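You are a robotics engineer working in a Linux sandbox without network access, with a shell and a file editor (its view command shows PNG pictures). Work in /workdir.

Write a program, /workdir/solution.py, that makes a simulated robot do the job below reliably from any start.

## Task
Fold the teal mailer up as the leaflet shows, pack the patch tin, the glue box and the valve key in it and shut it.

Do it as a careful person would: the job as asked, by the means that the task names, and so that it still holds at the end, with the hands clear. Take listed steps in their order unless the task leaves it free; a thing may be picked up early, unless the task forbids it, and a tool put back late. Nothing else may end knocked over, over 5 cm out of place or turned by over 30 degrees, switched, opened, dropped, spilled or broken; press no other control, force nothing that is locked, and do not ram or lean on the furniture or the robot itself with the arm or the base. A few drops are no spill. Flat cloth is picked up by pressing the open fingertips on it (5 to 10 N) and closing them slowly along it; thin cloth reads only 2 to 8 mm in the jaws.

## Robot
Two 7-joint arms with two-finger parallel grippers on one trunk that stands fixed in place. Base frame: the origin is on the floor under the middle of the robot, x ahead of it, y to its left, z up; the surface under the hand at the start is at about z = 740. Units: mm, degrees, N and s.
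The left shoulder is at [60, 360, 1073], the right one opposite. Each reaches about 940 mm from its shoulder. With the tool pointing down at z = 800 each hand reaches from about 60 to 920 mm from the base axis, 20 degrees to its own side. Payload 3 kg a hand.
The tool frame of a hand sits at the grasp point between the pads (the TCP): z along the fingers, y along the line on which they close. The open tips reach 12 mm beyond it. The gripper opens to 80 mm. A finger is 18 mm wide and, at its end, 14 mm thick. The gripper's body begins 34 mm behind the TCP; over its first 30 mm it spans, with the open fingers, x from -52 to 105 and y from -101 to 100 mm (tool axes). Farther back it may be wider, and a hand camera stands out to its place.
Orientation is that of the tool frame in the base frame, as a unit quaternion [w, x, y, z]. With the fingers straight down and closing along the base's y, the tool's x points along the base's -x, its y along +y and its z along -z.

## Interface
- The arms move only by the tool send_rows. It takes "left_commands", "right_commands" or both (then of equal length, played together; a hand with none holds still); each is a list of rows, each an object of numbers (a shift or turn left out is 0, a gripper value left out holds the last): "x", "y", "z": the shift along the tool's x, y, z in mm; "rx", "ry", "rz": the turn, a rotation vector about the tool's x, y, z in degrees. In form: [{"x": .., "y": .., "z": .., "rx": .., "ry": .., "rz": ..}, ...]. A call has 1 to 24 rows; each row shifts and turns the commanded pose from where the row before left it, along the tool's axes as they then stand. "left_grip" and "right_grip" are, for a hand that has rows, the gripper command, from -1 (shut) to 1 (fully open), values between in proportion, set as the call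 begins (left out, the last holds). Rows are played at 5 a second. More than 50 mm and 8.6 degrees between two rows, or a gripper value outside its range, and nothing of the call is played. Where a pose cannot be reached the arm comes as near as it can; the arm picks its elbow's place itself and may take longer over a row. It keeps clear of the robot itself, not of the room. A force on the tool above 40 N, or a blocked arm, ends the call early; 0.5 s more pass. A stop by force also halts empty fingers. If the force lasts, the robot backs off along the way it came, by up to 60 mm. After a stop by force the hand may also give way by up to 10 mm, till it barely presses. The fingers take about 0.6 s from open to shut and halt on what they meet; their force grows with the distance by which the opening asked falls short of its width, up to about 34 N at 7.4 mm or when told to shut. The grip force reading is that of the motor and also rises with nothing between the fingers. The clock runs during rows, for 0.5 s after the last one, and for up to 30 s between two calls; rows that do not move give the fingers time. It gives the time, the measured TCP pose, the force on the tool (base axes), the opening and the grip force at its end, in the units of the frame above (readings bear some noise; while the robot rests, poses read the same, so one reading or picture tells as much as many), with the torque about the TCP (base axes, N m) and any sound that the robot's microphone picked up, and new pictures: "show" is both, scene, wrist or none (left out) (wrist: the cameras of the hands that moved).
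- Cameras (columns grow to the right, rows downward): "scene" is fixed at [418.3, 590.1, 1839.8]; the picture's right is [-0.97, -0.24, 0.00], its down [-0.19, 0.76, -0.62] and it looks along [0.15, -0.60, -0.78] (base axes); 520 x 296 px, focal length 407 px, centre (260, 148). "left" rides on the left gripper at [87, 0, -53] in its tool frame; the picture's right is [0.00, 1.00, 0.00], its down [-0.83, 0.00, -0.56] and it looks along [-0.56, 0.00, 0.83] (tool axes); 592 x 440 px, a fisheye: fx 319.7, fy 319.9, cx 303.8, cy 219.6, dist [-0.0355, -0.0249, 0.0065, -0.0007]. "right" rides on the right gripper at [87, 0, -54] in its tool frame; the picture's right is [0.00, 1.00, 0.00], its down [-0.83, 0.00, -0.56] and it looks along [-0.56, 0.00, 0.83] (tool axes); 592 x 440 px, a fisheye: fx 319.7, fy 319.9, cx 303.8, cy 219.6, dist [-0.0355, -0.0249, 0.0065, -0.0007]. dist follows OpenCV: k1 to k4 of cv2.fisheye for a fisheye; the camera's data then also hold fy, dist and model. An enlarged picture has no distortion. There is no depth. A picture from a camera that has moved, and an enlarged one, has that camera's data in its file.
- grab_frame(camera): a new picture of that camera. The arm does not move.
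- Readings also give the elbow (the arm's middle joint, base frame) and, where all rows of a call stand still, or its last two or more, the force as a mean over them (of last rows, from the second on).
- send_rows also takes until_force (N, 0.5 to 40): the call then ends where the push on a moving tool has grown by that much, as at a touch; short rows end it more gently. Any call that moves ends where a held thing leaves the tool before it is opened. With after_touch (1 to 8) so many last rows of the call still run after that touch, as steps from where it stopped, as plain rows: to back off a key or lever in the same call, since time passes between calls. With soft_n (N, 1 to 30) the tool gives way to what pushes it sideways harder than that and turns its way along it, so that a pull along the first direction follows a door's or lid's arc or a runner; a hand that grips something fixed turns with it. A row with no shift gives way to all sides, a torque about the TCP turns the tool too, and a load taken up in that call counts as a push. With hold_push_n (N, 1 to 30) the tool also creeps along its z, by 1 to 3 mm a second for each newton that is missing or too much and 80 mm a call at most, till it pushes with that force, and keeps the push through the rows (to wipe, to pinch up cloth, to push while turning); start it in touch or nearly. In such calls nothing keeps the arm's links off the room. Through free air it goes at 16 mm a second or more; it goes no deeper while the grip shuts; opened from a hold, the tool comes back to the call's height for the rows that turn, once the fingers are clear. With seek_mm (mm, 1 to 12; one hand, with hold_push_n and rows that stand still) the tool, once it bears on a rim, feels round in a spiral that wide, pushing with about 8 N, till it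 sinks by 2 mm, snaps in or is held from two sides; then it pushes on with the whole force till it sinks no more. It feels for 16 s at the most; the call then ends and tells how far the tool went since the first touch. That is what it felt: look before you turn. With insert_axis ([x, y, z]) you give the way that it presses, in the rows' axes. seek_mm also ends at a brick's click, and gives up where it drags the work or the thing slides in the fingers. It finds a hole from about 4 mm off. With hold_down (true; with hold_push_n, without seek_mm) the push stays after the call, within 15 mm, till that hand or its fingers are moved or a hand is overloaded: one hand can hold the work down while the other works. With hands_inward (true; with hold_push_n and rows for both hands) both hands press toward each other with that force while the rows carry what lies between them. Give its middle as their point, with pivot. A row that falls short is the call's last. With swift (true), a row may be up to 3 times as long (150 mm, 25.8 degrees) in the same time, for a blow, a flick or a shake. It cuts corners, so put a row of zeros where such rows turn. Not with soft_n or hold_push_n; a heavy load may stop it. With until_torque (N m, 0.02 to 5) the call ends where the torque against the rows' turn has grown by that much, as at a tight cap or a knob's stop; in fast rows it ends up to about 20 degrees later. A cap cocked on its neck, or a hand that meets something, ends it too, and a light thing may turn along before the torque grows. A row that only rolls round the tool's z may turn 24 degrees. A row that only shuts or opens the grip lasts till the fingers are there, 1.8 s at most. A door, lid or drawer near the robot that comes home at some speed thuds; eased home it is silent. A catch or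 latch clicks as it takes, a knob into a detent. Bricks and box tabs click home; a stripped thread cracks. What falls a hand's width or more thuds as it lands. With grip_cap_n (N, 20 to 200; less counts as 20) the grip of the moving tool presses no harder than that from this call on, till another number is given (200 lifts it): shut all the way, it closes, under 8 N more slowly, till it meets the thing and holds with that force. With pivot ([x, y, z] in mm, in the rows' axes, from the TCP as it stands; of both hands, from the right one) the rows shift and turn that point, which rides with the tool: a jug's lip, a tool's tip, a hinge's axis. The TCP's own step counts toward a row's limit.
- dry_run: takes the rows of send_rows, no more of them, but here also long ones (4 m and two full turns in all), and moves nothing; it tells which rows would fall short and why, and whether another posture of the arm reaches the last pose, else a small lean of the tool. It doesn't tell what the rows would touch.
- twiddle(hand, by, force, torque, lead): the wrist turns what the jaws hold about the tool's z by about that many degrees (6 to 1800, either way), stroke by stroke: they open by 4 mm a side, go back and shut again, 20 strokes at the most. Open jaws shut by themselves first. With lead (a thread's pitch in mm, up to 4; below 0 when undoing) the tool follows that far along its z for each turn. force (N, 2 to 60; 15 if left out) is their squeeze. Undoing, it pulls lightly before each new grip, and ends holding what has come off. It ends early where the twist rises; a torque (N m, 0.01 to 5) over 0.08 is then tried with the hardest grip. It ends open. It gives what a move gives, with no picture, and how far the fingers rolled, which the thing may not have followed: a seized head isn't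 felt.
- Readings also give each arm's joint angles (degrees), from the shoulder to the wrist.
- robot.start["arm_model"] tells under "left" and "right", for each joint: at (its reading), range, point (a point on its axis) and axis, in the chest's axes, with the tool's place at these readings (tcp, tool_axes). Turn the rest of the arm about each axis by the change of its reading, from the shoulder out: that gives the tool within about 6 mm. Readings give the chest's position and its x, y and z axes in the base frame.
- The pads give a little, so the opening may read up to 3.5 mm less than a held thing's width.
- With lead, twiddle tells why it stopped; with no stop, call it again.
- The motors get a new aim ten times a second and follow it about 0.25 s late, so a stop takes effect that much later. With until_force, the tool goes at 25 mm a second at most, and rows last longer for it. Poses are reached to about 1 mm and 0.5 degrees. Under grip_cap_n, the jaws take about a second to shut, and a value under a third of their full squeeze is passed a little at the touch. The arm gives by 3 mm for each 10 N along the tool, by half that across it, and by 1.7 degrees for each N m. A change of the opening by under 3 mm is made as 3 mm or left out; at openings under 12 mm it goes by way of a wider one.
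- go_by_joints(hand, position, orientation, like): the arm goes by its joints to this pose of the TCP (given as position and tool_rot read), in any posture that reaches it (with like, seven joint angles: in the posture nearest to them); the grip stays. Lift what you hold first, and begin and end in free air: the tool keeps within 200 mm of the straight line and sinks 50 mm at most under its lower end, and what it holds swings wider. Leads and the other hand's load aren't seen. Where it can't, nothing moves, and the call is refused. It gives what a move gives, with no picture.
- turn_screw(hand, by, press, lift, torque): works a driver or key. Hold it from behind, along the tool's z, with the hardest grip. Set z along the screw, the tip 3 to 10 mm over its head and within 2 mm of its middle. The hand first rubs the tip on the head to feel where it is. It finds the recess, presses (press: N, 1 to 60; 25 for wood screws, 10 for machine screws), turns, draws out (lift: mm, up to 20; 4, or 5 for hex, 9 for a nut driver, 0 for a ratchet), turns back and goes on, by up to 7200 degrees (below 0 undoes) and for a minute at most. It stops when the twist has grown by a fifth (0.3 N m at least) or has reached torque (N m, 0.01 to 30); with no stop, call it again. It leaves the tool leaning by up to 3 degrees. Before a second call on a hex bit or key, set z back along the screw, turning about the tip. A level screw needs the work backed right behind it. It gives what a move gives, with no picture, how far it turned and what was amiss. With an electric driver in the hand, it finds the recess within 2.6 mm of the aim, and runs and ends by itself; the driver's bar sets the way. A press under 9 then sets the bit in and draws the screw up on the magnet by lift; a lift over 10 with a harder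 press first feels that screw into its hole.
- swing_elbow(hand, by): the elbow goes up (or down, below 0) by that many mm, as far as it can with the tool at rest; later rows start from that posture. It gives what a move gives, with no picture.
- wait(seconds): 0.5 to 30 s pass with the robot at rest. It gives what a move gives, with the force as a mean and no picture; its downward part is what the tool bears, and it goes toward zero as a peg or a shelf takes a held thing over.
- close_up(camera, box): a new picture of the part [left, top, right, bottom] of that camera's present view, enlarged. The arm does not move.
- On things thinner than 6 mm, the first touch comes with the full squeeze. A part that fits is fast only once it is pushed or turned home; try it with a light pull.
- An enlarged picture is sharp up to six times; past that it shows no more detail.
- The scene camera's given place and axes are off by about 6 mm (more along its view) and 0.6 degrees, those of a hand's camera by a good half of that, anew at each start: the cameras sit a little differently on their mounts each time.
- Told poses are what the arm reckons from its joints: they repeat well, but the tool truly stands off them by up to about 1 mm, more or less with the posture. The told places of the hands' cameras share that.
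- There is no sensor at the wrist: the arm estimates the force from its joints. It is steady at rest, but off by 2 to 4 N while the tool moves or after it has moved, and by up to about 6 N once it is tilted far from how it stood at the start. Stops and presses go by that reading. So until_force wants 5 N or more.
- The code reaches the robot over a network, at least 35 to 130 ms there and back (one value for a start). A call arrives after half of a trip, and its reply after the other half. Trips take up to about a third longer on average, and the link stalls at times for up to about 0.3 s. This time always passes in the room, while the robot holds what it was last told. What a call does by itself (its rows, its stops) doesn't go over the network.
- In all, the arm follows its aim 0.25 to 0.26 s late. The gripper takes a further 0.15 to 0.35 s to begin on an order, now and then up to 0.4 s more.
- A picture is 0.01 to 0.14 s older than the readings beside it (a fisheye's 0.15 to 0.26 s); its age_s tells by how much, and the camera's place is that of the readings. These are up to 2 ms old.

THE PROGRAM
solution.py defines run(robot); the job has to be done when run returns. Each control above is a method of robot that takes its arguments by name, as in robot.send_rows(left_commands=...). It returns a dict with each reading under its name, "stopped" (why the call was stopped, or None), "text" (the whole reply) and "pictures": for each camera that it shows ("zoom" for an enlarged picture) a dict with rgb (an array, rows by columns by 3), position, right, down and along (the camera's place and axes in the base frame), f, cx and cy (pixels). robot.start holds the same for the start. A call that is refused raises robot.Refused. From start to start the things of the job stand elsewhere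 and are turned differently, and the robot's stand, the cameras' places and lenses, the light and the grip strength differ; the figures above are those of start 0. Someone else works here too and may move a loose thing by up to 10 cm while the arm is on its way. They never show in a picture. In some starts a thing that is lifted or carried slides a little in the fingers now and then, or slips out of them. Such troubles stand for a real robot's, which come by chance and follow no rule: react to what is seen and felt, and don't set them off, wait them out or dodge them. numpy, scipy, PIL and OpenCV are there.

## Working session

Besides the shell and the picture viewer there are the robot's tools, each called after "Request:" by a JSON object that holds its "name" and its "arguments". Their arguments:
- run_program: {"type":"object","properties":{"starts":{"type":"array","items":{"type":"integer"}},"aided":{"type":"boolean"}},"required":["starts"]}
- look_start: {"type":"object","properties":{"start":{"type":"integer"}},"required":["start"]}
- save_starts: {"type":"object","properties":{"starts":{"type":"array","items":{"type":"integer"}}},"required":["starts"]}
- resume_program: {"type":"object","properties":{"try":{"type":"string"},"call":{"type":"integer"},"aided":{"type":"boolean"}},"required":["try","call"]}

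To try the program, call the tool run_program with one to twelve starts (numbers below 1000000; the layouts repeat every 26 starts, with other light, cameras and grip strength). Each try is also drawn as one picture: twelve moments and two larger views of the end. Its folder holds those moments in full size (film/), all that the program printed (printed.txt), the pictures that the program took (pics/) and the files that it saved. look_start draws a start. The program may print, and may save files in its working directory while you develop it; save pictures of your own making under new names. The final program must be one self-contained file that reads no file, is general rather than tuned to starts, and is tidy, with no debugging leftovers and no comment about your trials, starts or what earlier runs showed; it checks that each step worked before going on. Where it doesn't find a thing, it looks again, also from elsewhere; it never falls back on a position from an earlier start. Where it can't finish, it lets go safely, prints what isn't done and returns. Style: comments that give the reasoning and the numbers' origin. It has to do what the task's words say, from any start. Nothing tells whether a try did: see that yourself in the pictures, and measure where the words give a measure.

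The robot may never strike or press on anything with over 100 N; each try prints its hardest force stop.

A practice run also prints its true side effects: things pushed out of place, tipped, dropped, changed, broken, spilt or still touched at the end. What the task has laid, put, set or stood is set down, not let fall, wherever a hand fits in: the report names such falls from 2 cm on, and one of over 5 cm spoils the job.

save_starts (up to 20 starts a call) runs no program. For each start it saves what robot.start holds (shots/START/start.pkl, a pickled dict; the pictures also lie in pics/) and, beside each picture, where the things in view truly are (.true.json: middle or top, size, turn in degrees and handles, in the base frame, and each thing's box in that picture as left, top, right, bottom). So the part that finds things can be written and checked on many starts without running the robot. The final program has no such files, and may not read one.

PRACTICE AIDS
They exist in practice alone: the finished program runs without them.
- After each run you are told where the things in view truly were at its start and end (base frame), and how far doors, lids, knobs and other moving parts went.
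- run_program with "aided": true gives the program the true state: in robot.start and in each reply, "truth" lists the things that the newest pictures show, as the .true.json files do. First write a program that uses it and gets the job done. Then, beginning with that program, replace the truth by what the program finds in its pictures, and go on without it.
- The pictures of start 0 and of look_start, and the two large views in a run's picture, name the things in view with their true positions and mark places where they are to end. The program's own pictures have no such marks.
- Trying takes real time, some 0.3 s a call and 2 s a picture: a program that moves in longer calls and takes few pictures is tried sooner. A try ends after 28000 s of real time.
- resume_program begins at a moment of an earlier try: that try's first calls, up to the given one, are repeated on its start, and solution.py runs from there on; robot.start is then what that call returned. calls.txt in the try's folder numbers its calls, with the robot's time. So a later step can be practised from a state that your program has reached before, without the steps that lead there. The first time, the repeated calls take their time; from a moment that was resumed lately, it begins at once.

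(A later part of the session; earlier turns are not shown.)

```bash
cd /workdir && cat src/g_job.py
```

```text
# ---------------------------------------------------------------------------------------------
# The job
# ---------------------------------------------------------------------------------------------

BASE = {'x': 0.0, 'y': 0.0, 'yaw': 0.0}  # the base frame, raised to the table top


def other(side):
    return HANDS[side == 'left']


def set_after(angle, share):
    """Folded card springs back: it keeps a share, about 0.55, of any bend beyond the first 10°."""
    return share * (angle - 10)


class Job:
    def __init__(self, robot):
        self.robot, self.arms = robot, Arms(robot)
        self.mounts = {camera: np.zeros(6) for camera in (*HANDS, 'scene')}
        self.woods = {}
        self.mailer = self.edge = None
        self.doubts = {}  # the hinges that were moved since the last look, and how far to search
        self.places = {}  # of the things on the table
        self.surveyed = []
        self.share = 0.55

    def hand(self, name, frame=None):
        return Hand(self.arms, name, frame or self.mailer)

    def pair(self, side):
        """The working hand, which is that of this side, and the holding hand."""
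        return [Hand(self.arms, name, self.mailer, side == 'left') for name in (side, other(side))]

    # ----- Looking

    def view(self, camera):
        picture = self.robot.grab_frame(camera=camera)['pictures'][camera]
        try:
            self.woods[camera] = wood_colour(picture)
        except Trouble:
            if camera not in self.woods:
                raise
        return View(camera, picture, self.mounts[camera], self.woods[camera])

    def overview(self, x):
        """Pictures of the table from high up, with the cameras this far ahead."""
        left, right = (Hand(self.arms, name, BASE, name == 'left') for name in HANDS)
        for hand in (left, right):
            hand.go((vec(*hand.aim[0][:2], max(hand.aim[0][2], 260)), hand.aim[1]), 80)
            self.arms.by_joints(hand.name, hand.to_base((vec(x, -330, 300), tool(90)))[0])
        views = []
        for y in (-480, -170):
            pose = vec(x, y, 300), tool(90)
            left.go(pose, beside=(right, pose), still=2)
            views += [self.view(name) for name in HANDS]
        pose = vec(x, -330, 300), tool(90)
        left.go(pose, beside=(right, pose))
        return views

    def survey(self):
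        """Finds the blank, the table's edge and the things; the blank then calibrates the cameras."""
        for x in (560, 640, 480):
            self.surveyed += self.overview(x)
            self.mailer, self.edge = find_blank(self.surveyed), find_edge(self.surveyed)
            if self.mailer and self.edge:
                break
        else:
            raise Trouble('the blank or the edge of the table is not to be seen')
        # Seen with the hand spun different ways, a camera's offset parts from the blank's place.
        views = list(self.surveyed)
        middle = world_placements(self.mailer)['floor']
        over = {**BASE, **dict(zip('xy', middle[0] @ vec(75, 0, 0) + middle[1]))}
        for name in HANDS:
            hand = Hand(self.arms, name, over, name == 'left')
            for pose in (vec(-50, 0, 220), tool(0)), (vec(-40, 0, 200), tool(180, FRONT, 30)):
                hand.withdraw(pose[1])
                hand.go(pose, still=2)
                views.append(self.view(name))
            hand.withdraw(looking_pose()[1])
        self.calibrate(views)
        for thing in THINGS:
            self.find(thing, self.surveyed)

    def calibrate(self, views):
        for _ in range(2):
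            self.mailer, found = fine_fit(views, self.mailer, self.mailer,
                                          {'x': 20, 'y': 20, 'yaw': 10}, calibrate=True)
        if found < 0.6:
            raise Trouble('the blank is not the shape expected')

    def pictures_of_mailer(self, names):
        hands = [Hand(self.arms, name, self.mailer, name == 'left') for name in names]
        pose = looking_pose()
        for hand in hands:
            hand.withdraw(pose[1], 80)
        first, second = hands[0], hands[-1]
        first.go(pose, 80, beside=(second, pose), step=45, still=2)
        views = [self.view(name) for name in names]
        pose = first.turning_place(), pose[1]
        first.go(pose, beside=(second, pose), step=45)
        return views

    def expect(self, angles, doubt=30):
        """Notes where hinges should come to rest, for the next look to start from."""
        self.mailer = {**self.mailer, **angles}
        self.doubts.update(dict.fromkeys(angles, doubt))

    def look(self, names=HANDS):
        """Fits the model anew: the mailer's place, and above all the hinges that were moved."""
        self.fit(self.pictures_of_mailer(names))
        self.doubts = {}

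    def fit(self, views):
        place = {'x': 24, 'y': 24, 'yaw': 12}
        rough = rough_fit(views, self.mailer, {**place, **self.doubts})
        # Hinges that no step touched still creep and sag by a degree or two.
        doubts = {**dict.fromkeys(PANELS, 1.5), 'floor': 0.3, **place, **self.doubts}
        self.mailer, found = fine_fit(views, rough, self.mailer, doubts)
        return found

    def find(self, thing, views):
        """Searches the pictures for the thing anywhere on the table within reach."""
        place = thing.find(views, (self.edge[0] - 20, self.edge[0] + 420), (-650, 550))
        self.places[thing.name] = place
        return place

    # ----- Steps, tried again while a look shows that they didn't work

    def ensure(self, what, done, step, *args, tries=3):
        for _ in range(tries):
            if done():
                return
            try:
                step(*args)
            except Trouble as trouble:
                print(f'{what}: {trouble}')
                self.let_go()
            self.look()
        if not done():
            raise Trouble(f'could not {what}')

    def let_go(self):
        """Opens the hands a little and draws them back along their fingers."""
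        self.arms.pressing, self.arms.carrying = {}, False
        for name in HANDS:
            hand = self.hand(name, BASE)
            if hand.aim[0][2] < 200:
                try:
                    hand.grip(min(hand.opening + 22, 80), grip_cap_n=200)
                    hand.go(backed_off(hand.aim, 80), step=20, retries=2)
                except Trouble as trouble:
                    print(f'{name} hand: {trouble}')

    def on_table(self, depth):
        """The frame that lies square to the table's edge, so far behind it, before the robot."""
        x, yaw = self.edge
        return {'x': x + depth / cosd(yaw), 'y': 0.0, 'yaw': -yaw}

    def lies_at(self, goal, slack):
        return (abs(self.mailer['x'] - goal['x']) < slack and abs(self.mailer['y'] - goal['y']) < 20
                and abs(wrap(self.mailer['yaw'] - goal['yaw'])) < 4.5)

    def slide(self, goal):
        """Presses the open fingers on the floor panel and drags it; card slips, so they overshoot."""
        hand = self.hand('left')
        shift = 1.1 * vec(goal['x'] - self.mailer['x'], goal['y'] - self.mailer['y'], 0) @ hand.axes
        spin = np.clip(1.5 * wrap(goal['yaw'] - self.mailer['yaw']), -70, 70)
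        walls_up = self.mailer['front wall'] > 30
        spot, start = vec(-8 * walls_up, 0, CARD), tool(0 if walls_up else -spin / 2)
        hand.come_to((spot + vec(0, 0, 110), start), 80)
        hand.press(spot, (0, 0, TIP), start, 6, start=17 if self.mailer['floor'] > 3 else 6)
        position = hand.aim[0]
        self.arms.pressing.clear()
        self.mailer = {**self.mailer, **goal, 'floor': 0.0}
        self.doubts.update(x=np.linalg.norm(shift) + 20, y=np.linalg.norm(shift) + 20, yaw=abs(spin) + 10)
        hand.go((position + shift, turn(Z, spin) @ start), step=6, swing=3, still=1, retries=3)
        hand.go((hand.measured[0] + 8 * Z, hand.aim[1]), step=4)
        hand.lift(110)

    def crease_lid_up(self):
        """Flat card gives a finger no purchase, except where it overhangs the table.

        So the back wall is held down and the floor lifted by the overhanging front. The crease keeps
        some 14°, which later lifts the lid's edge off the table."""
        work, hold = self.pair('right')
        holding, start = tool(-180, BACK, 8), under_front(WALL_U, 160, 0, 10)
        work.come_to((vec(-190, -150, 120), start[1]), 0)
        hold.come_to((vec(80, 0, 110), holding), 80)
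        hold.press((85, 0, CARD), (FINGER_X, 0, TIP), holding, 9)
        self.expect({'floor': 14, 'back wall': 14}, 16)
        work.go([shifted(start, -30, 0, 60), shifted(start, -30, 0, 0)])
        work.go(start, step=10)
        work.go([under_front(WALL_U, 160, angle) for angle in range(0, 43, 3)], still=1)
        work.go([under_front(WALL_U, 160, angle) for angle in range(42, 5, -3)])
        work.shift(-40, 0, 0)
        work.shift(0, 0, 100)
        hold.lift(100)

    def fold_front_wall(self):
        """Bends it as far as it goes, 160°, and holds it there: the crease sets further with time."""
        work, hold = self.pair('right')

        def under(angle, gap=0.0):
            return under_front(-WALL_U, 57, angle, gap, np.interp(angle, (100, 140), (15, 3)))

        holding, begin = tool(-180, BACK, 11), max(self.mailer['front wall'] - 15, 0)
        work.come_to((vec(-190, -150, 120), under(0)[1]), 0)
        hold.come_to((vec(22, 22, 110), holding), 80)
        hold.press((22, 22, CARD), (FINGER_X, 0, TIP), holding, 9, start=14)
        self.expect({'front wall': 88}, 40)
        self.expect({f'{side} front ear': -35 for side in HANDS})  # the table brushes them outward
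        work.go([shifted(under(begin, 10), -30, 0, 60), shifted(under(begin, 10), -30, 0, 0)])
        work.go(under(begin, 10), step=10)
        work.go([under(angle) for angle in [*span(begin, 132, 8), *range(135, 163, 3)]], still=2)
        self.arms.wait(8)
        work.go([under(angle) for angle in range(156, 60, -8)])
        work.shift(-30, 0, 0)
        work.shift(0, -60, 100)
        hold.lift(110)

    def fold_back_wall(self):
        """Half way with the floor held down; then, with that hand moved out to the flap, to 145°."""
        work, hold = self.pair('right')
        wall, on_flap = self.mailer['back wall'], tool(-90, LEFT, 12)
        start = under_lid(wall, 10)
        work.come_to((vec(start[0][0], -210, max(130, start[0][2])), start[1]), 0)
        self.expect({'back wall': 67, 'floor': 0}, 40)
        self.expect({'lid': 4}, 10)
        if wall < 28:
            hold.come_to((vec(-8, 0, 110), tool(0)), 80)
            hold.press((-8, 0, CARD), (0, 0, TIP), tool(0), 7, start=17)
            work.go(shifted(start, 0, -45, 0))
            work.go(start, step=15)
            work.go([under_lid(angle) for angle in [*span(wall + 5, 80, 5), *range(75, 29, -5)]])
            hold.lift(110)
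            wall = 30
        else:
            work.go(shifted(start, 0, -45, 0))
            work.go(start, step=15)
        hold.come_to((vec(0, 195, 110), on_flap), 70)
        hold.press((0, 197, CARD), (FINGER_X, 0, TIP), on_flap, 9)
        work.go([under_lid(angle) for angle in span(wall + 5, 145, 5)], still=1)
        work.go([under_lid(angle) for angle in range(140, 54, -5)])
        work.shift(0, -90, 0)
        hold.lift(110)

    def fold_ears(self, side):
        """Bends both ears of a side in, far enough for them to stay."""
        work, hold = self.pair(side)
        front, back = self.mailer['front wall'], self.mailer['back wall']
        front_ear, back_ear = self.mailer[f'{side} front ear'], self.mailer[f'{side} back ear']
        # The front ear swings just over the floor, so its wall has to be held upright.
        hold.come_to(shifted(astride_front_wall(front), -10, 20, 70), 40)
        hold.go([astride_front_wall(front, 35), astride_front_wall(front)], step=15)
        self.pinch(hold, CARD)
        hold.go(astride_front_wall(88, -1), swing=4, still=1)
        self.expect({f'{side} front ear': 88, f'{side} back ear': 77}, 40)

        if back_ear < 35:  # half way first, to make room for the hand at the front ear
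            start = at_back_ear(back, 0, 50, 12)
            work.come_to(shifted(start, 0, -45, 70), 50)
            work.go([shifted(start, 0, -45, 0), start], step=20)
            work.go([at_back_ear(back, angle, 50) for angle in [*range(0, 101, 10), *range(90, 29, -10)]])
            work.shift(0, -45, 0)
            work.shift(0, 0, 90)

        start = at_front_ear(front_ear, 12)
        work.come_to(shifted(start, -5, -30, 80), 0)
        work.go([shifted(start, 0, 0, 60), start], step=25)
        work.go([at_front_ear(angle) for angle in span(front_ear, 180, 10)], still=1)
        work.go([at_front_ear(angle) for angle in range(170, 79, -10)])
        work.shift(0, -15, 0)
        work.shift(0, -40, 70)

        start = at_back_ear(back, 48, 0, 8)
        work.go(shifted(start, 0, -45, 70))
        work.go([shifted(start, 5, -35, 0), start], step=20)
        work.go([at_back_ear(back, angle, 0) for angle in [*range(50, 151, 10), *range(140, 69, -10)]])
        work.shift(0, -30, 0)
        work.shift(-10, -40, 90)

        hold.go(astride_front_wall(front, -1), swing=4)
        hold.grip(40)
        hold.go(astride_front_wall(front, 45), step=20)
        hold.shift(0, 40, 50)

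    @staticmethod
    def pinch(hand, thickness):
        hand.grip(0, 4)
        if not thickness - 2 < hand.opening < thickness + 2.5:
            raise Trouble(f'the {hand.name} hand holds {hand.opening} mm, not {thickness} mm')

    def fold_side_wall(self, side):
        """Raises the side flap and rolls it over the ears until its tab clicks into the floor.

        The other hand holds the lid. That keeps the back wall upright, so that its ear is low enough
        for the flap to pass, and it rolls the mailer to lift the flat flap off the table."""
        _, hold = self.pair(side)
        back, lid = self.mailer['back wall'], self.mailer['lid']
        hold.come_to(backed_off(astride_lid(back, lid), 70), 60)
        hold.go(astride_lid(back, lid), step=15)
        self.pinch(hold, CARD)
        self.expect({'back wall': 89}, 20)
        hold.go([astride_lid(angle, lid) for angle in span(back, 89, 3)], still=1)
        if self.mailer[f'{side} outer wall'] < 20:
            self.raise_flap(side, lid)
            self.look([side])
        self.roll_flap(side)
        hold.grip(60)
        hold.go(backed_off(hold.aim, 80), step=25)

    def raise_flap(self, side, lid):
        work, hold = self.pair(side)
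        start = reach_with((FINGER_X, 0, TIP), (-42, -185, 32), under_flap(0)[1])
        work.come_to(shifted(start, 0, -60, 80), 0)
        self.expect({f'{side} outer wall': 34})
        hold.go([astride_lid(89, lid, roll) for roll in span(0, 11, 1.5)], still=1)
        work.go(shifted(start, 0, -50, 0))
        work.go(start, step=15)
        work.go(under_flap(25), beside=(hold, astride_lid(89, lid)), step=6, still=1)
        work.go([under_flap(angle) for angle in [*range(30, 81, 5), *range(75, 29, -5)]])
        work.shift(0, -60, 0)
        work.shift(0, 0, 80)

    def roll_flap(self, side):
        work, _ = self.pair(side)
        outer = min(self.mailer[f'{side} outer wall'], 80)
        start = rolling(outer, 0, 10)
        work.come_to(shifted(start, 0, -30, 70), ROLL_OPENING)
        work.go([shifted(start, 0, -30, 0), start], step=20)
        self.expect({f'{side} {name}': angle for name, angle in (
            ('outer wall', 89.5), ('wall top', 82), ('inner wall', 97))}, 50)
        self.expect({f'{side} front ear': 89.5, f'{side} back ear': 89.5, 'front wall': 89.5}, 2)
        work.go([rolling(angle, 0) for angle in span(outer, 90, 5)]
                + [rolling(91, rolled) for rolled in range(10, 151, 10)], still=1)
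        clamp = reach_with((0, 0, TIP), (-8, -85, 24), tool(0))
        work.go(clamp, 24, step=3, still=1)
        work.grip(0, 4)
        # Leaning the clamped wall inward levers its tab down into the slot.
        work.go([(clamp[0] - 0.15 * lean * Z, turn(X, -lean) @ clamp[1]) for lean in range(2, 23, 2)],
                still=1)
        work.grip(36, 3)
        work.go(clamp, swing=5)
        work.shift(0, 0, 90)

    def side_is_done(self, side):
        outer, top, inner = (self.mailer[f'{side} {name}']
                             for name in ('outer wall', 'wall top', 'inner wall'))
        return outer > 84 and top + inner > 165

    def hold_side_wall(self, hold):
        hold.come_to(backed_off(astride_side_wall(), 75), 34)
        hold.go(astride_side_wall(), step=20)
        self.pinch(hold, 9.5)

    @staticmethod
    def leave_side_wall(hold):
        hold.grip(34)
        hold.go(backed_off(hold.aim, 75), step=25)
        hold.shift(0, 140, 20)

    def fold_tuck(self):
        """Turns it in the fingers to 70°, so that it stays slanted, and then pushes it down."""
        work, hold = self.pair('right')
        tuck = self.mailer['tuck']
        self.hold_side_wall(hold)
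        self.expect({'tuck': set_after(138, self.share)}, 40)
        if tuck < 25:
            work.come_to(shifted(astride_tuck(0), 0, -100, 70), 40)
            work.go(shifted(astride_tuck(0), 0, 0, 60))
            work.go(astride_tuck(0), step=20)
            self.pinch(work, CARD)
            tuck = set_after(69, self.share)
            work.go([astride_tuck(angle) for angle in [*range(5, 71, 5), *span(65, tuck, 5)]])
            work.grip(30)
            work.go(backed_off(work.aim, 60), step=20)
        else:
            work.come_to(shifted(on_tuck(tuck, 40), 0, -100, 0), 30)
        work.go(on_tuck(tuck, 25), 0)
        work.go(on_tuck(tuck, 3), step=15)
        work.go([on_tuck(angle) for angle in span(tuck, 144, 6)], still=2)
        work.go([on_tuck(angle) for angle in range(134, 63, -10)])
        work.shift(0, 0, 40)
        self.leave_side_wall(hold)

    def fold_wing(self, side):
        """A wing finds its own way into the box only if it rests at 86° or more."""
        work, hold = self.pair(side)
        angle = np.clip(10 + 88 / self.share, 150, 172)  # at 172° it lies on the lid
        opening = CARD + WING_LEVER * sind(angle)
        self.hold_side_wall(hold)
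        start = at_wing(0, gap=12)
        work.come_to(shifted(start, 0, -70, 30), WING_OPENING)
        work.go([shifted(start, 0, -60, 0), start], step=20)
        self.expect({f'{side} wing': 94}, 40)
        work.go([at_wing(angle) for angle in range(0, 141, 10)], still=1)
        work.go(at_wing(angle, opening), opening, step=5, still=3)
        self.arms.wait(15)
        work.go(at_wing(140), WING_OPENING, step=5, still=2)
        work.go([at_wing(angle) for angle in range(130, 69, -10)])
        work.shift(0, -60, 0)
        self.leave_side_wall(hold)

    def shut_lid(self):
        """Carries lid and tuck down together until the tuck is inside; then presses the lid home."""
        work, _ = self.pair('right')
        lid, tuck = self.mailer['lid'], self.mailer['tuck']
        start = on_roof(lid, tuck, 8)
        work.come_to(shifted(start, 0, -100, 60), ROOF_OPENING)
        work.go([shifted(start, 0, 0, 40), start], step=20)
        self.expect({'lid': 91, 'tuck': 88}, 60)
        work.go([on_roof(lid, angle) for angle in span(tuck, ROOF_ANGLE, 5)], still=1)
        work.go([on_roof(angle) for angle in span(lid, 70, 3)], still=1, retries=0)
        work.go([on_lid(70, lean, ROOF_OPENING) for lean in (34, 28, 21, 14)])
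        work.go(on_lid(70, 10, 40), 40, step=2, still=2)
        work.go([on_lid(angle, np.interp(angle, (72, 90), (10, -8)), 40) for angle in range(72, 95, 2)],
                still=2, retries=0)
        work.shift(0, 0, 60)

    # ----- The things

    def take(self, thing):
        """Picks the thing off the table; gives the hand, whose frame is centred on the thing."""
        for _ in range(5):
            place = self.places.get(thing.name) or self.search(thing)
            name = HANDS[int(place[1] < self.mailer['y'])]
            hand, grasp = self.grasp_for(name, thing, place)
            hand.go(shifted(grasp, 0, 0, 130), thing.width + 30, step=45, still=2)
            for _ in range(3):
                # It may have been moved meanwhile, so the hand goes down only on a fresh look.
                seen = thing.find([self.view(name)], *[(mid - 140, mid + 140) for mid in place[:2]])
                self.places[thing.name] = seen
                if seen is None:
                    break
                settled, place = np.hypot(*np.subtract(seen, place)[:2]) < 8, seen
                hand, grasp = self.grasp_for(name, thing, place, hand)
                hand.go(shifted(grasp, 0, 0, 130), still=0 if settled else 2)
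                if settled:
                    break
            if seen is None:
                continue
            hand.go(shifted(grasp, 0, 0, 20))
            if hand.go(grasp, step=5, still=1, until_force=10):
                hand.grip(0, 6, grip_cap_n=20)  # the glue box is a light carton
                if abs(hand.opening + 1 - thing.width) < 5:
                    self.arms.carrying = True
                    return hand
                hand.grip(thing.width + 30, 3, grip_cap_n=200)
            hand.shift(0, 0, 130)
        raise Trouble(f'could not pick up the {thing.name}')

    def grasp_for(self, name, thing, place, hand=None):
        """The hand leans to the robot by 10°, which keeps its back off the open lid later on."""
        sign = 1 if name == 'right' else -1
        middle = sign * 30 if hand is None else np.degrees(np.arctan2(*hand.axes[1::-1, 0]))
        yaw = middle + wrap(place[2] - middle, 180) if thing.length > thing.width else 0
        fresh = hand is None
        hand = self.hand(name, {'x': place[0], 'y': place[1], 'yaw': yaw})
        grasp = reach_with((0, 0, TIP), (0, 0, 6), tool(0, FRONT, 10))
        if fresh:
            self.hand(name).withdraw(turn(Z, yaw - self.mailer['yaw']) @ grasp[1])
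        return hand, grasp

    def search(self, thing):
        for x in (560, 640, 480):
            self.surveyed = self.overview(x)
            if self.find(thing, self.surveyed):
                return self.places[thing.name]
        raise Trouble(f'the {thing.name} is not to be seen')

    def release(self, hand, thing):
        self.arms.carrying = False
        hand.grip(hand.opening + 8, 3, grip_cap_n=200)
        hand.shift(0, 0, 30, step=10)
        hand.shift(0, 0, 100)

    def busy_area(self, plan, goals):
        """Where the blank will slide and the hands will pass lower than the things' tops."""
        busy = np.zeros(plan.points.shape[:2], np.uint8)

        def mark(frame, polygon):
            corners = np.array(polygon, float) @ turn(Z, frame['yaw'])[:2, :2].T + (frame['x'], frame['y'])
            cv2.fillPoly(busy, [np.int32((corners - plan.points[0, 0])[:, ::-1] / plan.cell)], 1)

        for part in np.linspace(0, 1.15, 12):
            frame = {key: self.mailer[key] + part * (goals[0][key] - self.mailer[key]) for key in BASE}
            for panel in PANELS.values():
                mark(frame, panel[3])
        mark(goals[0], rectangle(150, 260, -190, 0))  # the hand under the lid
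        mark(goals[0], rectangle(-60, 60, 0, 240))  # the hand on the left flap
        mark(goals[1], rectangle(-110, 110, -330, 330))  # the hands at the ears and the side flaps
        return busy

    def clear_the_way(self, goals):
        """Sets aside each thing that lies where the folding needs room."""
        plan = Plan((self.edge[0] - 50, 850), (-650, 550), 5)
        room = cv2.distanceTransform(1 - self.busy_area(plan, goals), cv2.DIST_L2, 5) * plan.cell
        bare = plan.votes(self.surveyed, [view.wood for view in self.surveyed], 0) > 0.4
        bare = np.pad(cv2.medianBlur(np.uint8(bare), 3)[1:-1, 1:-1], 1)
        elbow_room = cv2.distanceTransform(bare, cv2.DIST_L2, 5) * plan.cell
        for thing in THINGS:
            place = self.places.get(thing.name) or self.search(thing)
            distance = np.linalg.norm(plan.points - place[:2], axis=-1)
            if room.flat[np.argmin(distance)] > thing.length / 2 + 15:
                continue
            free = (room > thing.length / 2 + 30) & (elbow_room > thing.length / 2 + 25)
            for name, near in self.places.items():
                if near and name != thing.name:
                    free &= np.linalg.norm(plan.points - near[:2], axis=-1) > 115
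            if not free.any():
                raise Trouble(f'there is no room to set the {thing.name} aside')
            spot = plan.points.reshape(-1, 2)[np.argmin(np.where(free, distance, np.inf))]
            self.carry(thing, self.set_aside, spot)

    def carry(self, thing, put, *args):
        """Takes the thing and puts it; if it gets away, finds it and begins again."""
        for _ in range(4):
            hand = self.take(thing)
            try:
                return put(hand, thing, *args)
            except Trouble as trouble:
                print(f'{thing.name}: {trouble}')
                self.let_go()
                self.places[thing.name] = None
        raise Trouble(f'could not carry the {thing.name}')

    def set_aside(self, hand, thing, spot):
        """Carries it just high enough to clear the other things."""
        grasp, shift = hand.aim, (vec(*spot, TABLE) - hand.origin) @ hand.axes
        hand.go([shifted(grasp, 0, 0, 24), shifted(grasp, *(shift + 24 * Z))], step=25)
        hand.go(shifted(grasp, *shift), step=5, still=1, until_force=8)
        self.release(hand, thing)
        self.places[thing.name] = (*spot, self.places[thing.name][2])

    def put_in(self, hand, thing):
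        """The hand's body is longer than the box is wide, so the fingertips stay 21 mm up."""
        grasp, over = hand.aim, self.hand(hand.name)
        slot = shifted(grasp, 2, thing.slot, 15)
        hand.shift(0, 0, 30, step=15)
        hand.shift(0, 0, 60)
        v = over.outward * 190
        over.go([(vec(-10, v, over.aim[0][2]), slot[1]), shifted(slot, 0, 0, 70)], step=25, swing=6)
        over.go(shifted(slot, 0, 0, 50), step=20)
        over.go(slot, step=5, still=1, until_force=8)
        self.release(over, thing)

    # ----- All of it, in the leaflet's order

    def do(self):
        def rests(name, least):
            return lambda: self.mailer[name] > least

        self.survey()
        # 70 mm behind the edge the front wall overhangs by 38 mm. Once the front and back walls are
        # up, the mailer goes further in, to where the arms have room for their leaning poses.
        at_edge, further_in = self.on_table(70), self.on_table(max(100, 520 - self.edge[0]))
        self.clear_the_way((at_edge, further_in))
        self.look()
        self.ensure('slide the blank to the edge', lambda: self.lies_at(at_edge, 6), self.slide, at_edge,
                    tries=7)
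        self.ensure('lift the lid off the table', rests('back wall', 9), self.crease_lid_up)
        self.ensure('fold the front wall', rests('front wall', 79), self.fold_front_wall)
        self.share = self.mailer['front wall'] / 158
        self.ensure('fold the back wall', rests('back wall', 55), self.fold_back_wall)
        self.ensure('slide the mailer in', lambda: self.lies_at(further_in, 15), self.slide, further_in,
                    tries=5)
        for side in ('right', 'left'):
            self.ensure(f'fold the {side} ears',
                        lambda: min(self.mailer[f'{side} {end} ear'] for end in ('front', 'back')) > 58,
                        self.fold_ears, side)
        for side in HANDS:
            self.ensure(f'fold the {side} wall', lambda: self.side_is_done(side), self.fold_side_wall, side)
        for thing in THINGS:
            self.carry(thing, self.put_in)
            self.look()
        self.ensure('fold the tuck', rests('tuck', 55), self.fold_tuck)
        for side in ('right', 'left'):
            self.ensure(f'fold the {side} wing', rests(f'{side} wing', 85), self.fold_wing, side)
        self.ensure('shut the lid', rests('lid', 86), self.shut_lid)


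def run(robot):
    job = Job(robot)
    try:
        job.do()
    except (Trouble, robot.Refused) as trouble:
        print(f'Not done: {trouble}')
        job.let_go()
    else:
        print('The mailer is folded, packed and shut.')
```

```bash
cd /workdir && cat src/z_aid.py; cat last.sh; cat lib.py; cat kin.py; cat col.py
```

```text
# ===== dev only
import pickle, traceback, copy, time
np.set_printoptions(precision=1, suppress=True, linewidth=200)
SH = {'floor': 'tip', 'front wall': 'F', 'back wall': 'B', 'lid': 'lid', 'tuck': 'tuck'}
SH.update({f'{s} {n}': s[0] + k for s in HANDS for n, k in (('front ear', 'fe'), ('back ear', 'be'), ('wing', 'w'), ('outer wall', 'o'), ('wall top', 't'), ('inner wall', 'i'))})
TN = {n: 'teal mailer ' + {'tuck': 'tuck flap'}.get(n, n.replace(' wing', ' lid wing')) for n in PANELS}
class Spy:
    def __init__(s, r): s.r = r; s.start = r.start; s.Refused = r.Refused; s.n = 0; s.T = {}; s.last = r.start
    def __getattr__(s, k):
        def f(**kw):
            s.n += 1; o = getattr(s.r, k)(**kw); s.last = o
            if k == 'grab_frame': s.T.update({t['name']: t for t in o.get('truth', [])})
            odd = ' | '.join(l for l in o['text'].split('\n') if l and not l.startswith(('time_s', 'left_', 'right_', 'chest', 'left joints allow', 'right joints allow', 'truth', 'stops so far')))
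            if odd and k != 'grab_frame':
                fr = [x for x in traceback.extract_stack() if x.name not in ('f', 'play', 'go', 'shift', 'grip', 'by_joints', 'wrapped')]
                odd = odd.replace('; the commanded pose is now the measured one', '').replace(' (the readings are from after the stop)', '').replace('the force on the tool ', '').replace(', approached as far as the arm can', '')
                print(f'  ! {s.n} {fr[-1].name}:{fr[-1].lineno} {odd[:170]}')
            return o
        return f
def true_state(T, prior):
    m = T.get('teal mailer')
    if not m: return None
    A = {n: T[TN[n]]['now'] for n in PANELS if TN[n] in T}; A['floor'] = float(m['tilt']) if m['tilt'] > 1.5 and A.get('back wall', 0) < 25 else 0.
    full = {**prior, **A}; P = placements(full); a = [P['floor'][0] @ vec(0, 0, 1.5) + P['floor'][1]]; b = [m['centre']]
    for n in ('front wall', 'back wall', 'left outer wall', 'right outer wall'):
        if TN[n] in T: a.append(P[n][0] @ vec(*PANELS[n][1], 1.5) + P[n][1]); b.append(T[TN[n]]['pivot'])
    a = np.array(a)[:, :2]; b = np.array(b)[:, :2]; da = a - a.mean(0); db = b - b.mean(0); y0 = m['yaw'] + 90
    yaw = np.degrees(np.arctan2((da[:, 0] * db[:, 1] - da[:, 1] * db[:, 0]).sum() + 8000 * sind(y0), (da * db).sum() + 8000 * cosd(y0)))
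    c = b.mean(0) - turn(Z, yaw)[:2, :2] @ a.mean(0)
    return {'x': c[0], 'y': c[1], 'yaw': yaw, **A}
USE_TRUTH = False
STOP_AFTER = None
LOOKS = []
_fit, _pics, _cal, _view = Job.fit, Job.pictures_of_mailer, Job.calibrate, Job.view
def raw(views): return [(v.camera, {k: x for k, x in v.picture.items() if k != 'rgb'}, cv2.imencode('.png', v.picture['rgb'])[1], v.mount.copy()) for v in views]
def dump(): pickle.dump(LOOKS, open('looks.pkl', 'wb'))
def report(job, tr, tag, shown):
    m = job.mailer
    if tr is None:
        print(f"  L{len(LOOKS) - 1} n{job.robot.n} {tag} ({m['x']:.0f},{m['y']:.0f},{m['yaw']:.0f})", ' '.join(f'{SH[n]}={m[n]:.0f}' for n in shown if n in SH)); return
    print(f"  L{len(LOOKS) - 1} n{job.robot.n} {tag} ({tr['x']:.0f},{tr['y']:.0f},{tr['yaw']:.0f}) err", vec(*[m[k] - tr[k] for k in BASE]), ' '.join(f'{SH[n]}={tr[n]:.0f}({m[n] - tr[n]:+.0f})' for n in PANELS if n in tr and (n in shown or abs(m[n] - tr[n]) > 5)))
def pics(job, names): job.robot.T = {}; return _pics(job, names)
def fit(job, views):
    prior = dict(job.mailer); found = _fit(job, views); tr = true_state(job.robot.T, prior)
    LOOKS.append(dict(kind='look', views=raw(views), prior=prior, doubts=dict(job.doubts), truth=tr, T=dict(job.robot.T), est=dict(job.mailer), n=job.robot.n, places=dict(job.places), edge=job.edge, share=job.share)); dump()
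    report(job, tr, f'q{found:.2f}', job.doubts)
    if USE_TRUTH and tr: job.mailer = {**prior, **tr}
    return found
def cal(job, views):
    _cal(job, views); tr = true_state(job.robot.T, job.mailer)
    LOOKS.append(dict(kind='cal', views=raw(views), truth=tr, T=dict(job.robot.T), est=dict(job.mailer), edge=job.edge)); dump()
    report(job, tr, f'edge {job.edge[0]},{job.edge[1]} {job.mounts["left"]} {job.mounts["right"]}', ())
Job.fit, Job.pictures_of_mailer, Job.calibrate = fit, pics, cal
_find = Thing.find
def find(s, views, *a, **k):
    o = _find(s, views, *a, **k); t = SPY.T.get(s.name)
    LOOKS.append(dict(kind='thing', name=s.name, views=raw(views) if len(views) == 1 else None, truth=t, est=o, args=(a, k)))
    print(f'  L{len(LOOKS) - 1} {s.name}', None if o is None else vec(*o), '' if not (t and o) else f"err {vec(o[0] - t['centre'][0], o[1] - t['centre'][1], wrap(o[2] - t['yaw'], 180) * (s.length > s.width))}"); return o
Thing.find = find
def announce(name):
    f = getattr(Job, name)
    def wrapped(job, *a, **k):
        print(f"@ {name} {' '.join(x if isinstance(x, str) else x.name for x in a if isinstance(x, (str, Thing)))} n{job.robot.n} {job.arms.reply['time_s']:.0f}s")
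        o = f(job, *a, **k)
        if name == STOP_AFTER: job.look(); raise SystemExit
        return o
    setattr(Job, name, wrapped)
for n in 'slide crease_lid_up fold_front_wall fold_back_wall fold_ears fold_side_wall roll_flap fold_tuck fold_wing shut_lid take set_aside put_in'.split(): announce(n)
_run = run
def run(robot):
    global SPY
    SPY = Spy(robot)
    try: (main if 'main' in globals() else _run)(SPY)
    except SystemExit: pass
    except Exception: traceback.print_exc(file=__import__('sys').stdout)
    dump()
    print('END', {n: (t['centre'], t['yaw'], t['tilt']) for n, t in SPY.T.items() if n in ('patch tin', 'glue box', 'valve key')})
#!/bin/bash
d=$(ls -d /workdir/runs/* | tail -1); echo $d; cat $d/printed.txt
import glob,json,pickle,time
for f in ('a_base','b_card','c_see'): exec(compile(open(f'/workdir/src/{f}.py').read(),f,'exec'))
from PIL import Image
np.set_printoptions(precision=2,suppress=True,linewidth=200)
def overlay(view,mailer,scale=2,crop=True):
    placed=world_placements(mailer); panel,pts,nrm,line=visible_edges(view,placed); px=view.project(pts); off=edge_offsets(view,px,nrm,line,4)
    im=cv2.resize(view.picture['rgb'],None,fx=scale,fy=scale,interpolation=cv2.INTER_CUBIC); im=np.uint8(255*(im/255.)**.7)
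    for p,o,l in zip(px,off,line):
        c=(255,0,0) if not abs(o)<1.5 else (255,255,0) if l else (255,255,255)
        cv2.circle(im,tuple(np.int32(((p+.5)*scale-.5)*8)),8,c,-1,cv2.LINE_AA,3)
    if crop and len(px):
        lo=np.maximum(np.int32(px.min(0)-20)*scale,0); hi=np.int32(px.max(0)+20)*scale; im=im[lo[1]:hi[1],lo[0]:hi[0]]
    return im
def sheet(ims,cols,fn='/workdir/pics/m.png'):
    H=max(i.shape[0] for i in ims); W=max(i.shape[1] for i in ims); M=np.zeros((H*((len(ims)+cols-1)//cols),W*cols,3),np.uint8)
    for k,i in enumerate(ims): M[k//cols*H:k//cols*H+i.shape[0],k%cols*W:k%cols*W+i.shape[1]]=i
    Image.fromarray(M).save(fn)
import numpy as np, pickle
from scipy.spatial.transform import Rotation as Rot
from dev import *
_s=pickle.load(open('/workdir/shots/7/start.pkl','rb')); AM=_s['arm_model']; CH=V(0,0,1073)
def rod(a,t):
    K=np.array([[0,-a[2],a[1]],[a[2],0,-a[0]],[-a[1],a[0],0]]); return np.eye(3)+np.sin(t)*K+(1-np.cos(t))*K@K
def fk(h,q):
    m=AM[h]; R=np.eye(3); t=np.zeros(3); P=[];A=[]
    for i in range(7):
        p=V(*m['point'][i]); a=V(*m['axis'][i]); a/=np.linalg.norm(a)
        P.append(R@p+t+CH); A.append(R@a)
        r=rod(a,np.radians(q[i]-m['at'][i])); t=t+R@(p-r@p); R=R@r
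    return R@V(*m['tcp'])+t+CH, R@np.array(m['tool_axes']).T, np.array(P), np.array(A)
def ik(h,p,R,q0,null=None,n=200):
    q=np.array(q0,float); lim=np.array(AM[h]['range'])
    for it in range(n):
        pc,Rc,P,A=fk(h,q)
        e=np.r_[(p-pc)/300,Rot.from_matrix(R@Rc.T).as_rotvec()]
        J=np.r_[np.cross(A,pc-P).T/300,A.T]
        Ji=J.T@np.linalg.inv(J@J.T+1e-4*np.eye(6))
        dq=Ji@e
        if null is not None and it<n-20:
            dq+=(np.eye(7)-Ji@J)@np.radians(null-q)*.3
        dq*=min(1,.3/max(1e-9,abs(dq).max()))
        q=np.clip(q+np.degrees(dq),lim[:,0]+2,lim[:,1]-2)
        if np.linalg.norm(e)<1e-4 and abs(dq).max()<1e-3: break
    return q,np.linalg.norm(e)
def caps(h,q):
    p,R,P,A=fk(h,q); E,W=P[3],P[4]; f=A[4]*np.sign(A[4]@(W-E))
    z=R[:,2]; j7=p-z*((p-W)@z)
    return {'upper':(P[0],P[2],60),'elbow':(E-A[3]*60,E+A[3]*60,60),'fore':(W-f*384,W-f*200,60),'fore2':(W-f*200,W,55),
     'w6':(W-A[5]*60,W+A[5]*60,55),'l7':(j7-z*50,p-z*100,45),
     'hand':(p-z*62-R[:,1]*75,p-z*62+R[:,1]*75,30),'cam':(p-z*55+R[:,0]*40,p-z*55+R[:,0]*87,22)}
def segd(a,b,c,d):
    t=np.linspace(0,1,25)[:,None]; X=a+(b-a)*t; u=d-c
    s=np.clip((X-c)@u/(u@u),0,1)[:,None]; return np.linalg.norm(X-c-s*u,axis=1).min()
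def clear(ql,qr,k=3):
    L,Rr=caps('left',ql),caps('right',qr)
    return sorted((round(segd(*a[:2],*b[:2])-a[2]-b[2]),i,j) for i,a in L.items() for j,b in Rr.items())[:k]
QL=V(20,0,0,125,0,55,20); QR=V(20,0,0,125,0,55,20)
if __name__=='__main__':
    import json
    for s in json.load(open('runs/019_start16/stops.json')):
        ql,qr=s['left_joint angles'],s['right_joint angles']
        print(fk('left',ql)[0]-s['left_position'],fk('right',qr)[0]-s['right_position'],clear(ql,qr,4),s['left_ft_force'])
    o=V(579.7,-29.1,740)
    def t(pl,RL,pr,RR):
        ql,el=ik('left',o+pl,RL,QL,QL); qr,er=ik('right',o+pr,RR,QR,QR); print(ql,qr,round(el,3),round(er,3),clear(ql,qr))
    t(V(30,-20,60),Rx(-10)@Ry(8)@Rz(-180)@D,V(-130,-30,60),D)
    t(V(5,45,15),Rx(-20)@Rz(-90)@D,V(-15,-35,15),Ry(-3)@Rz(90)@D)
    t(V(130,-10,15),Rx(-25)@Ry(10)@Rz(-180)@D,V(-15,-35,15),Ry(-3)@Rz(90)@D)
    t(V(0,60,15),Rx(-15)@D,V(0,-150,15),D)
from dev import *
exec(open('/workdir/geo.py').read()); exec(open('/workdir/st2.py').read()); exec(open('/workdir/st3.py').read())
import cv2
_S={}
def samples(k):
    if k not in _S:
        P=np.array(PAN[k][3],float); o=[]
        for a,b in zip(P,np.roll(P,-1,0)): o+=list(np.linspace(a,b,int(np.linalg.norm(a-b)/1.5)+2))
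        for u in np.arange(P[:,0].min(),P[:,0].max(),2.5):
            for v in np.arange(P[:,1].min(),P[:,1].max(),2.5):
                if cv2.pointPolygonTest(P.astype(np.float32),(float(u),float(v)),False)>0: o.append((u,v))
        _S[k]=np.c_[o,np.full(len(o),1.5)]
    return _S[k]
def parts(w):
    h=w/2; P={}
    for n,g in (('f+',1),('f-',-1)):
        P[n]=[((-8.8,8.8),sorted((g*h,g*(h+14))),(-6,12.2)),((-9.5,9.5),sorted((g*(h+1),g*(h+18))),(-20,-6)),((-10.5,10.5),sorted((g*(h+1),g*(h+24))),(-36,-20))]
    P['body']=[((-19,19),(-101,101),(-50,-34)),((-25,25),(-101,101),(-85,-50)),((-31,31),(-90,90),(-102,-85))]
    P['l7']=[((-44,44),(-44,44),(-260,-102))]
    P['blk']=[((-52,-20),(-16,16),(-83,-45))]
    P['cam']=[((70,105),(-22,22),(-72,-35)),((20,80),(-15,15),(-100,-70))]
    return P
def sdf(X,b):
    b=np.array(b,float); q=np.abs(X-b.mean(1))-(b[:,1]-b[:,0])/2
def hpts(pose,w):
    p,R=pose; o={}
    for n,bs in parts(w).items():
        X=[]
        for b in bs:
            g=[np.linspace(lo,hi,max(2,int((hi-lo)/6)+1)) for lo,hi in b]; G=np.stack(np.meshgrid(*g),-1).reshape(-1,3); X.append(G[sdf(G,b)>-.1])
        o[n]=np.vstack(X)@R.T+p
    return o
def chk(pose,w,A,lim=8,other=None,skip=''):
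    p,R=pose; out=[]
    for k in PAN:
        if k in skip.split(): continue
        Rk,t=xf(k,A); X=(samples(k)@Rk.T+t-p)@R; X=X[(abs(X[:,0])<120)&(abs(X[:,1])<115)&(X[:,2]<25)]
        if not len(X): continue
        for n,bs in parts(w).items():
            d=min(sdf(X,b).min() for b in bs)-1.5
            if d<lim: out.append((round(d,1),n,k))
    H=hpts(pose,w)
    for n,X in H.items():
        if X[:,2].min()<lim: out.append((round(X[:,2].min(),1),n,'TABLE'))
    if other is not None and np.linalg.norm(other[0][0]-p)<330:
        (p2,R2),w2=other
        for n,X in H.items():
            for n2,bs in parts(w2).items():
                d=min(sdf((X-p2)@R2,b).min() for b in bs)
                if d<lim+10: out.append((round(d,1),n,'O'+n2))
    return ' '.join(f'{n}/{k}:{d}' for d,n,k in sorted(out))
def draw(fn,hands,A,views=((180,25),(-90,5),(180,89.9)),s=1.3,c=V(0,0,70),size=480):
    ims=[]
    for az,el in views:
        e=V(cosd(az)*cosd(el),sind(az)*cosd(el),sind(el)); r=np.cross(Z,e); r/=np.linalg.norm(r); up=np.cross(e,r); F=[]
        for k in PAN:
            Rk,t=xf(k,A); P=np.c_[PAN[k][3],np.full(len(PAN[k][3]),1.5)]@Rk.T+t; F.append((P,(150,140,20)))
        for ((p,R),w),col in zip(hands,((60,60,220),(40,160,40))):
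            for n,bs in parts(w).items():
                for b in bs:
                    for i in range(3):
                        for j in (0,1):
                            q=np.zeros((4,3)); q[:,i]=b[i][j]; q[:,(i+1)%3]=np.array(b[(i+1)%3])[[0,0,1,1]]; q[:,(i+2)%3]=np.array(b[(i+2)%3])[[0,1,1,0]]; F.append((q@R.T+p,col))
        im=np.full((size,size,3),255,np.uint8)
        for P,col in F: cv2.polylines(im,[np.int32(np.c_[size/2+s*(P-c)@r,size/2-s*(P-c)@up]*8)],True,col,1,cv2.LINE_AA,3)
        ims.append(im)
    cv2.imwrite(fn,np.hstack(ims))

import inspect
class Mock(Dev):
    def __init__(s,A={},L=(V(0,255,200),T(-90)),R=(V(-50,-255,200),T(0))):
        s.A=dict(A); s.free=''; s.o=V(0,0,0); s.Rb=np.eye(3); s.cmd={'left':L,'right':R}; s.w={'left':80,'right':80}; s.n=0; s.path=[]
    def meas(s,h): return s.pose(h)
    def force(s,h): return V(0,0,10)
    def log(s,*a): pass
    def truth(s,*a): pass
    def locate(s,*a): pass
    def joint_move(s,h,P): s.cmd[h]=P
    def go(s,left=None,right=None,lg=None,rg=None,**kw):
        W={h:([w] if isinstance(w,tuple) else list(w)) for h,w in (('left',left),('right',right)) if w is not None}; bad={}
        for h,g in (('left',lg),('right',rg)):
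            if g is not None: s.w[h]=g
        for h in W:
            o='left' if h=='right' else 'right'
            for P in W[h]:
                p0,R0=s.cmd[h]; rv=Rot.from_matrix(R0.T@P[1]).as_rotvec(); n=int(max(np.linalg.norm(P[0]-p0)/20,np.degrees(np.linalg.norm(rv))/12))+1
                for k in range(1,n+1):
                    Q=(p0+(P[0]-p0)*k/n,R0@Rot.from_rotvec(rv*k/n).as_matrix()); s.path.append({h:Q,o:s.cmd[o]})
                    if s.check:
                      for x in chk(Q,s.w[h],s.A,3,(s.cmd[o],s.w[o]),s.free+' base').split():
                        a,b=x.split(':')
                        if not(a[0]=='f' and a.endswith('TABLE')) and float(b)<(8 if '/O' in a else 3): bad[a]=min(bad.get(a,99),float(b))
                s.cmd[h]=P
        if bad:
            f=[x for x in inspect.stack() if x.function not in('go','shift','via','hold','unhold')][0]; print(f.function,f.lineno,list(W),bad)
        return True
    check=True
```

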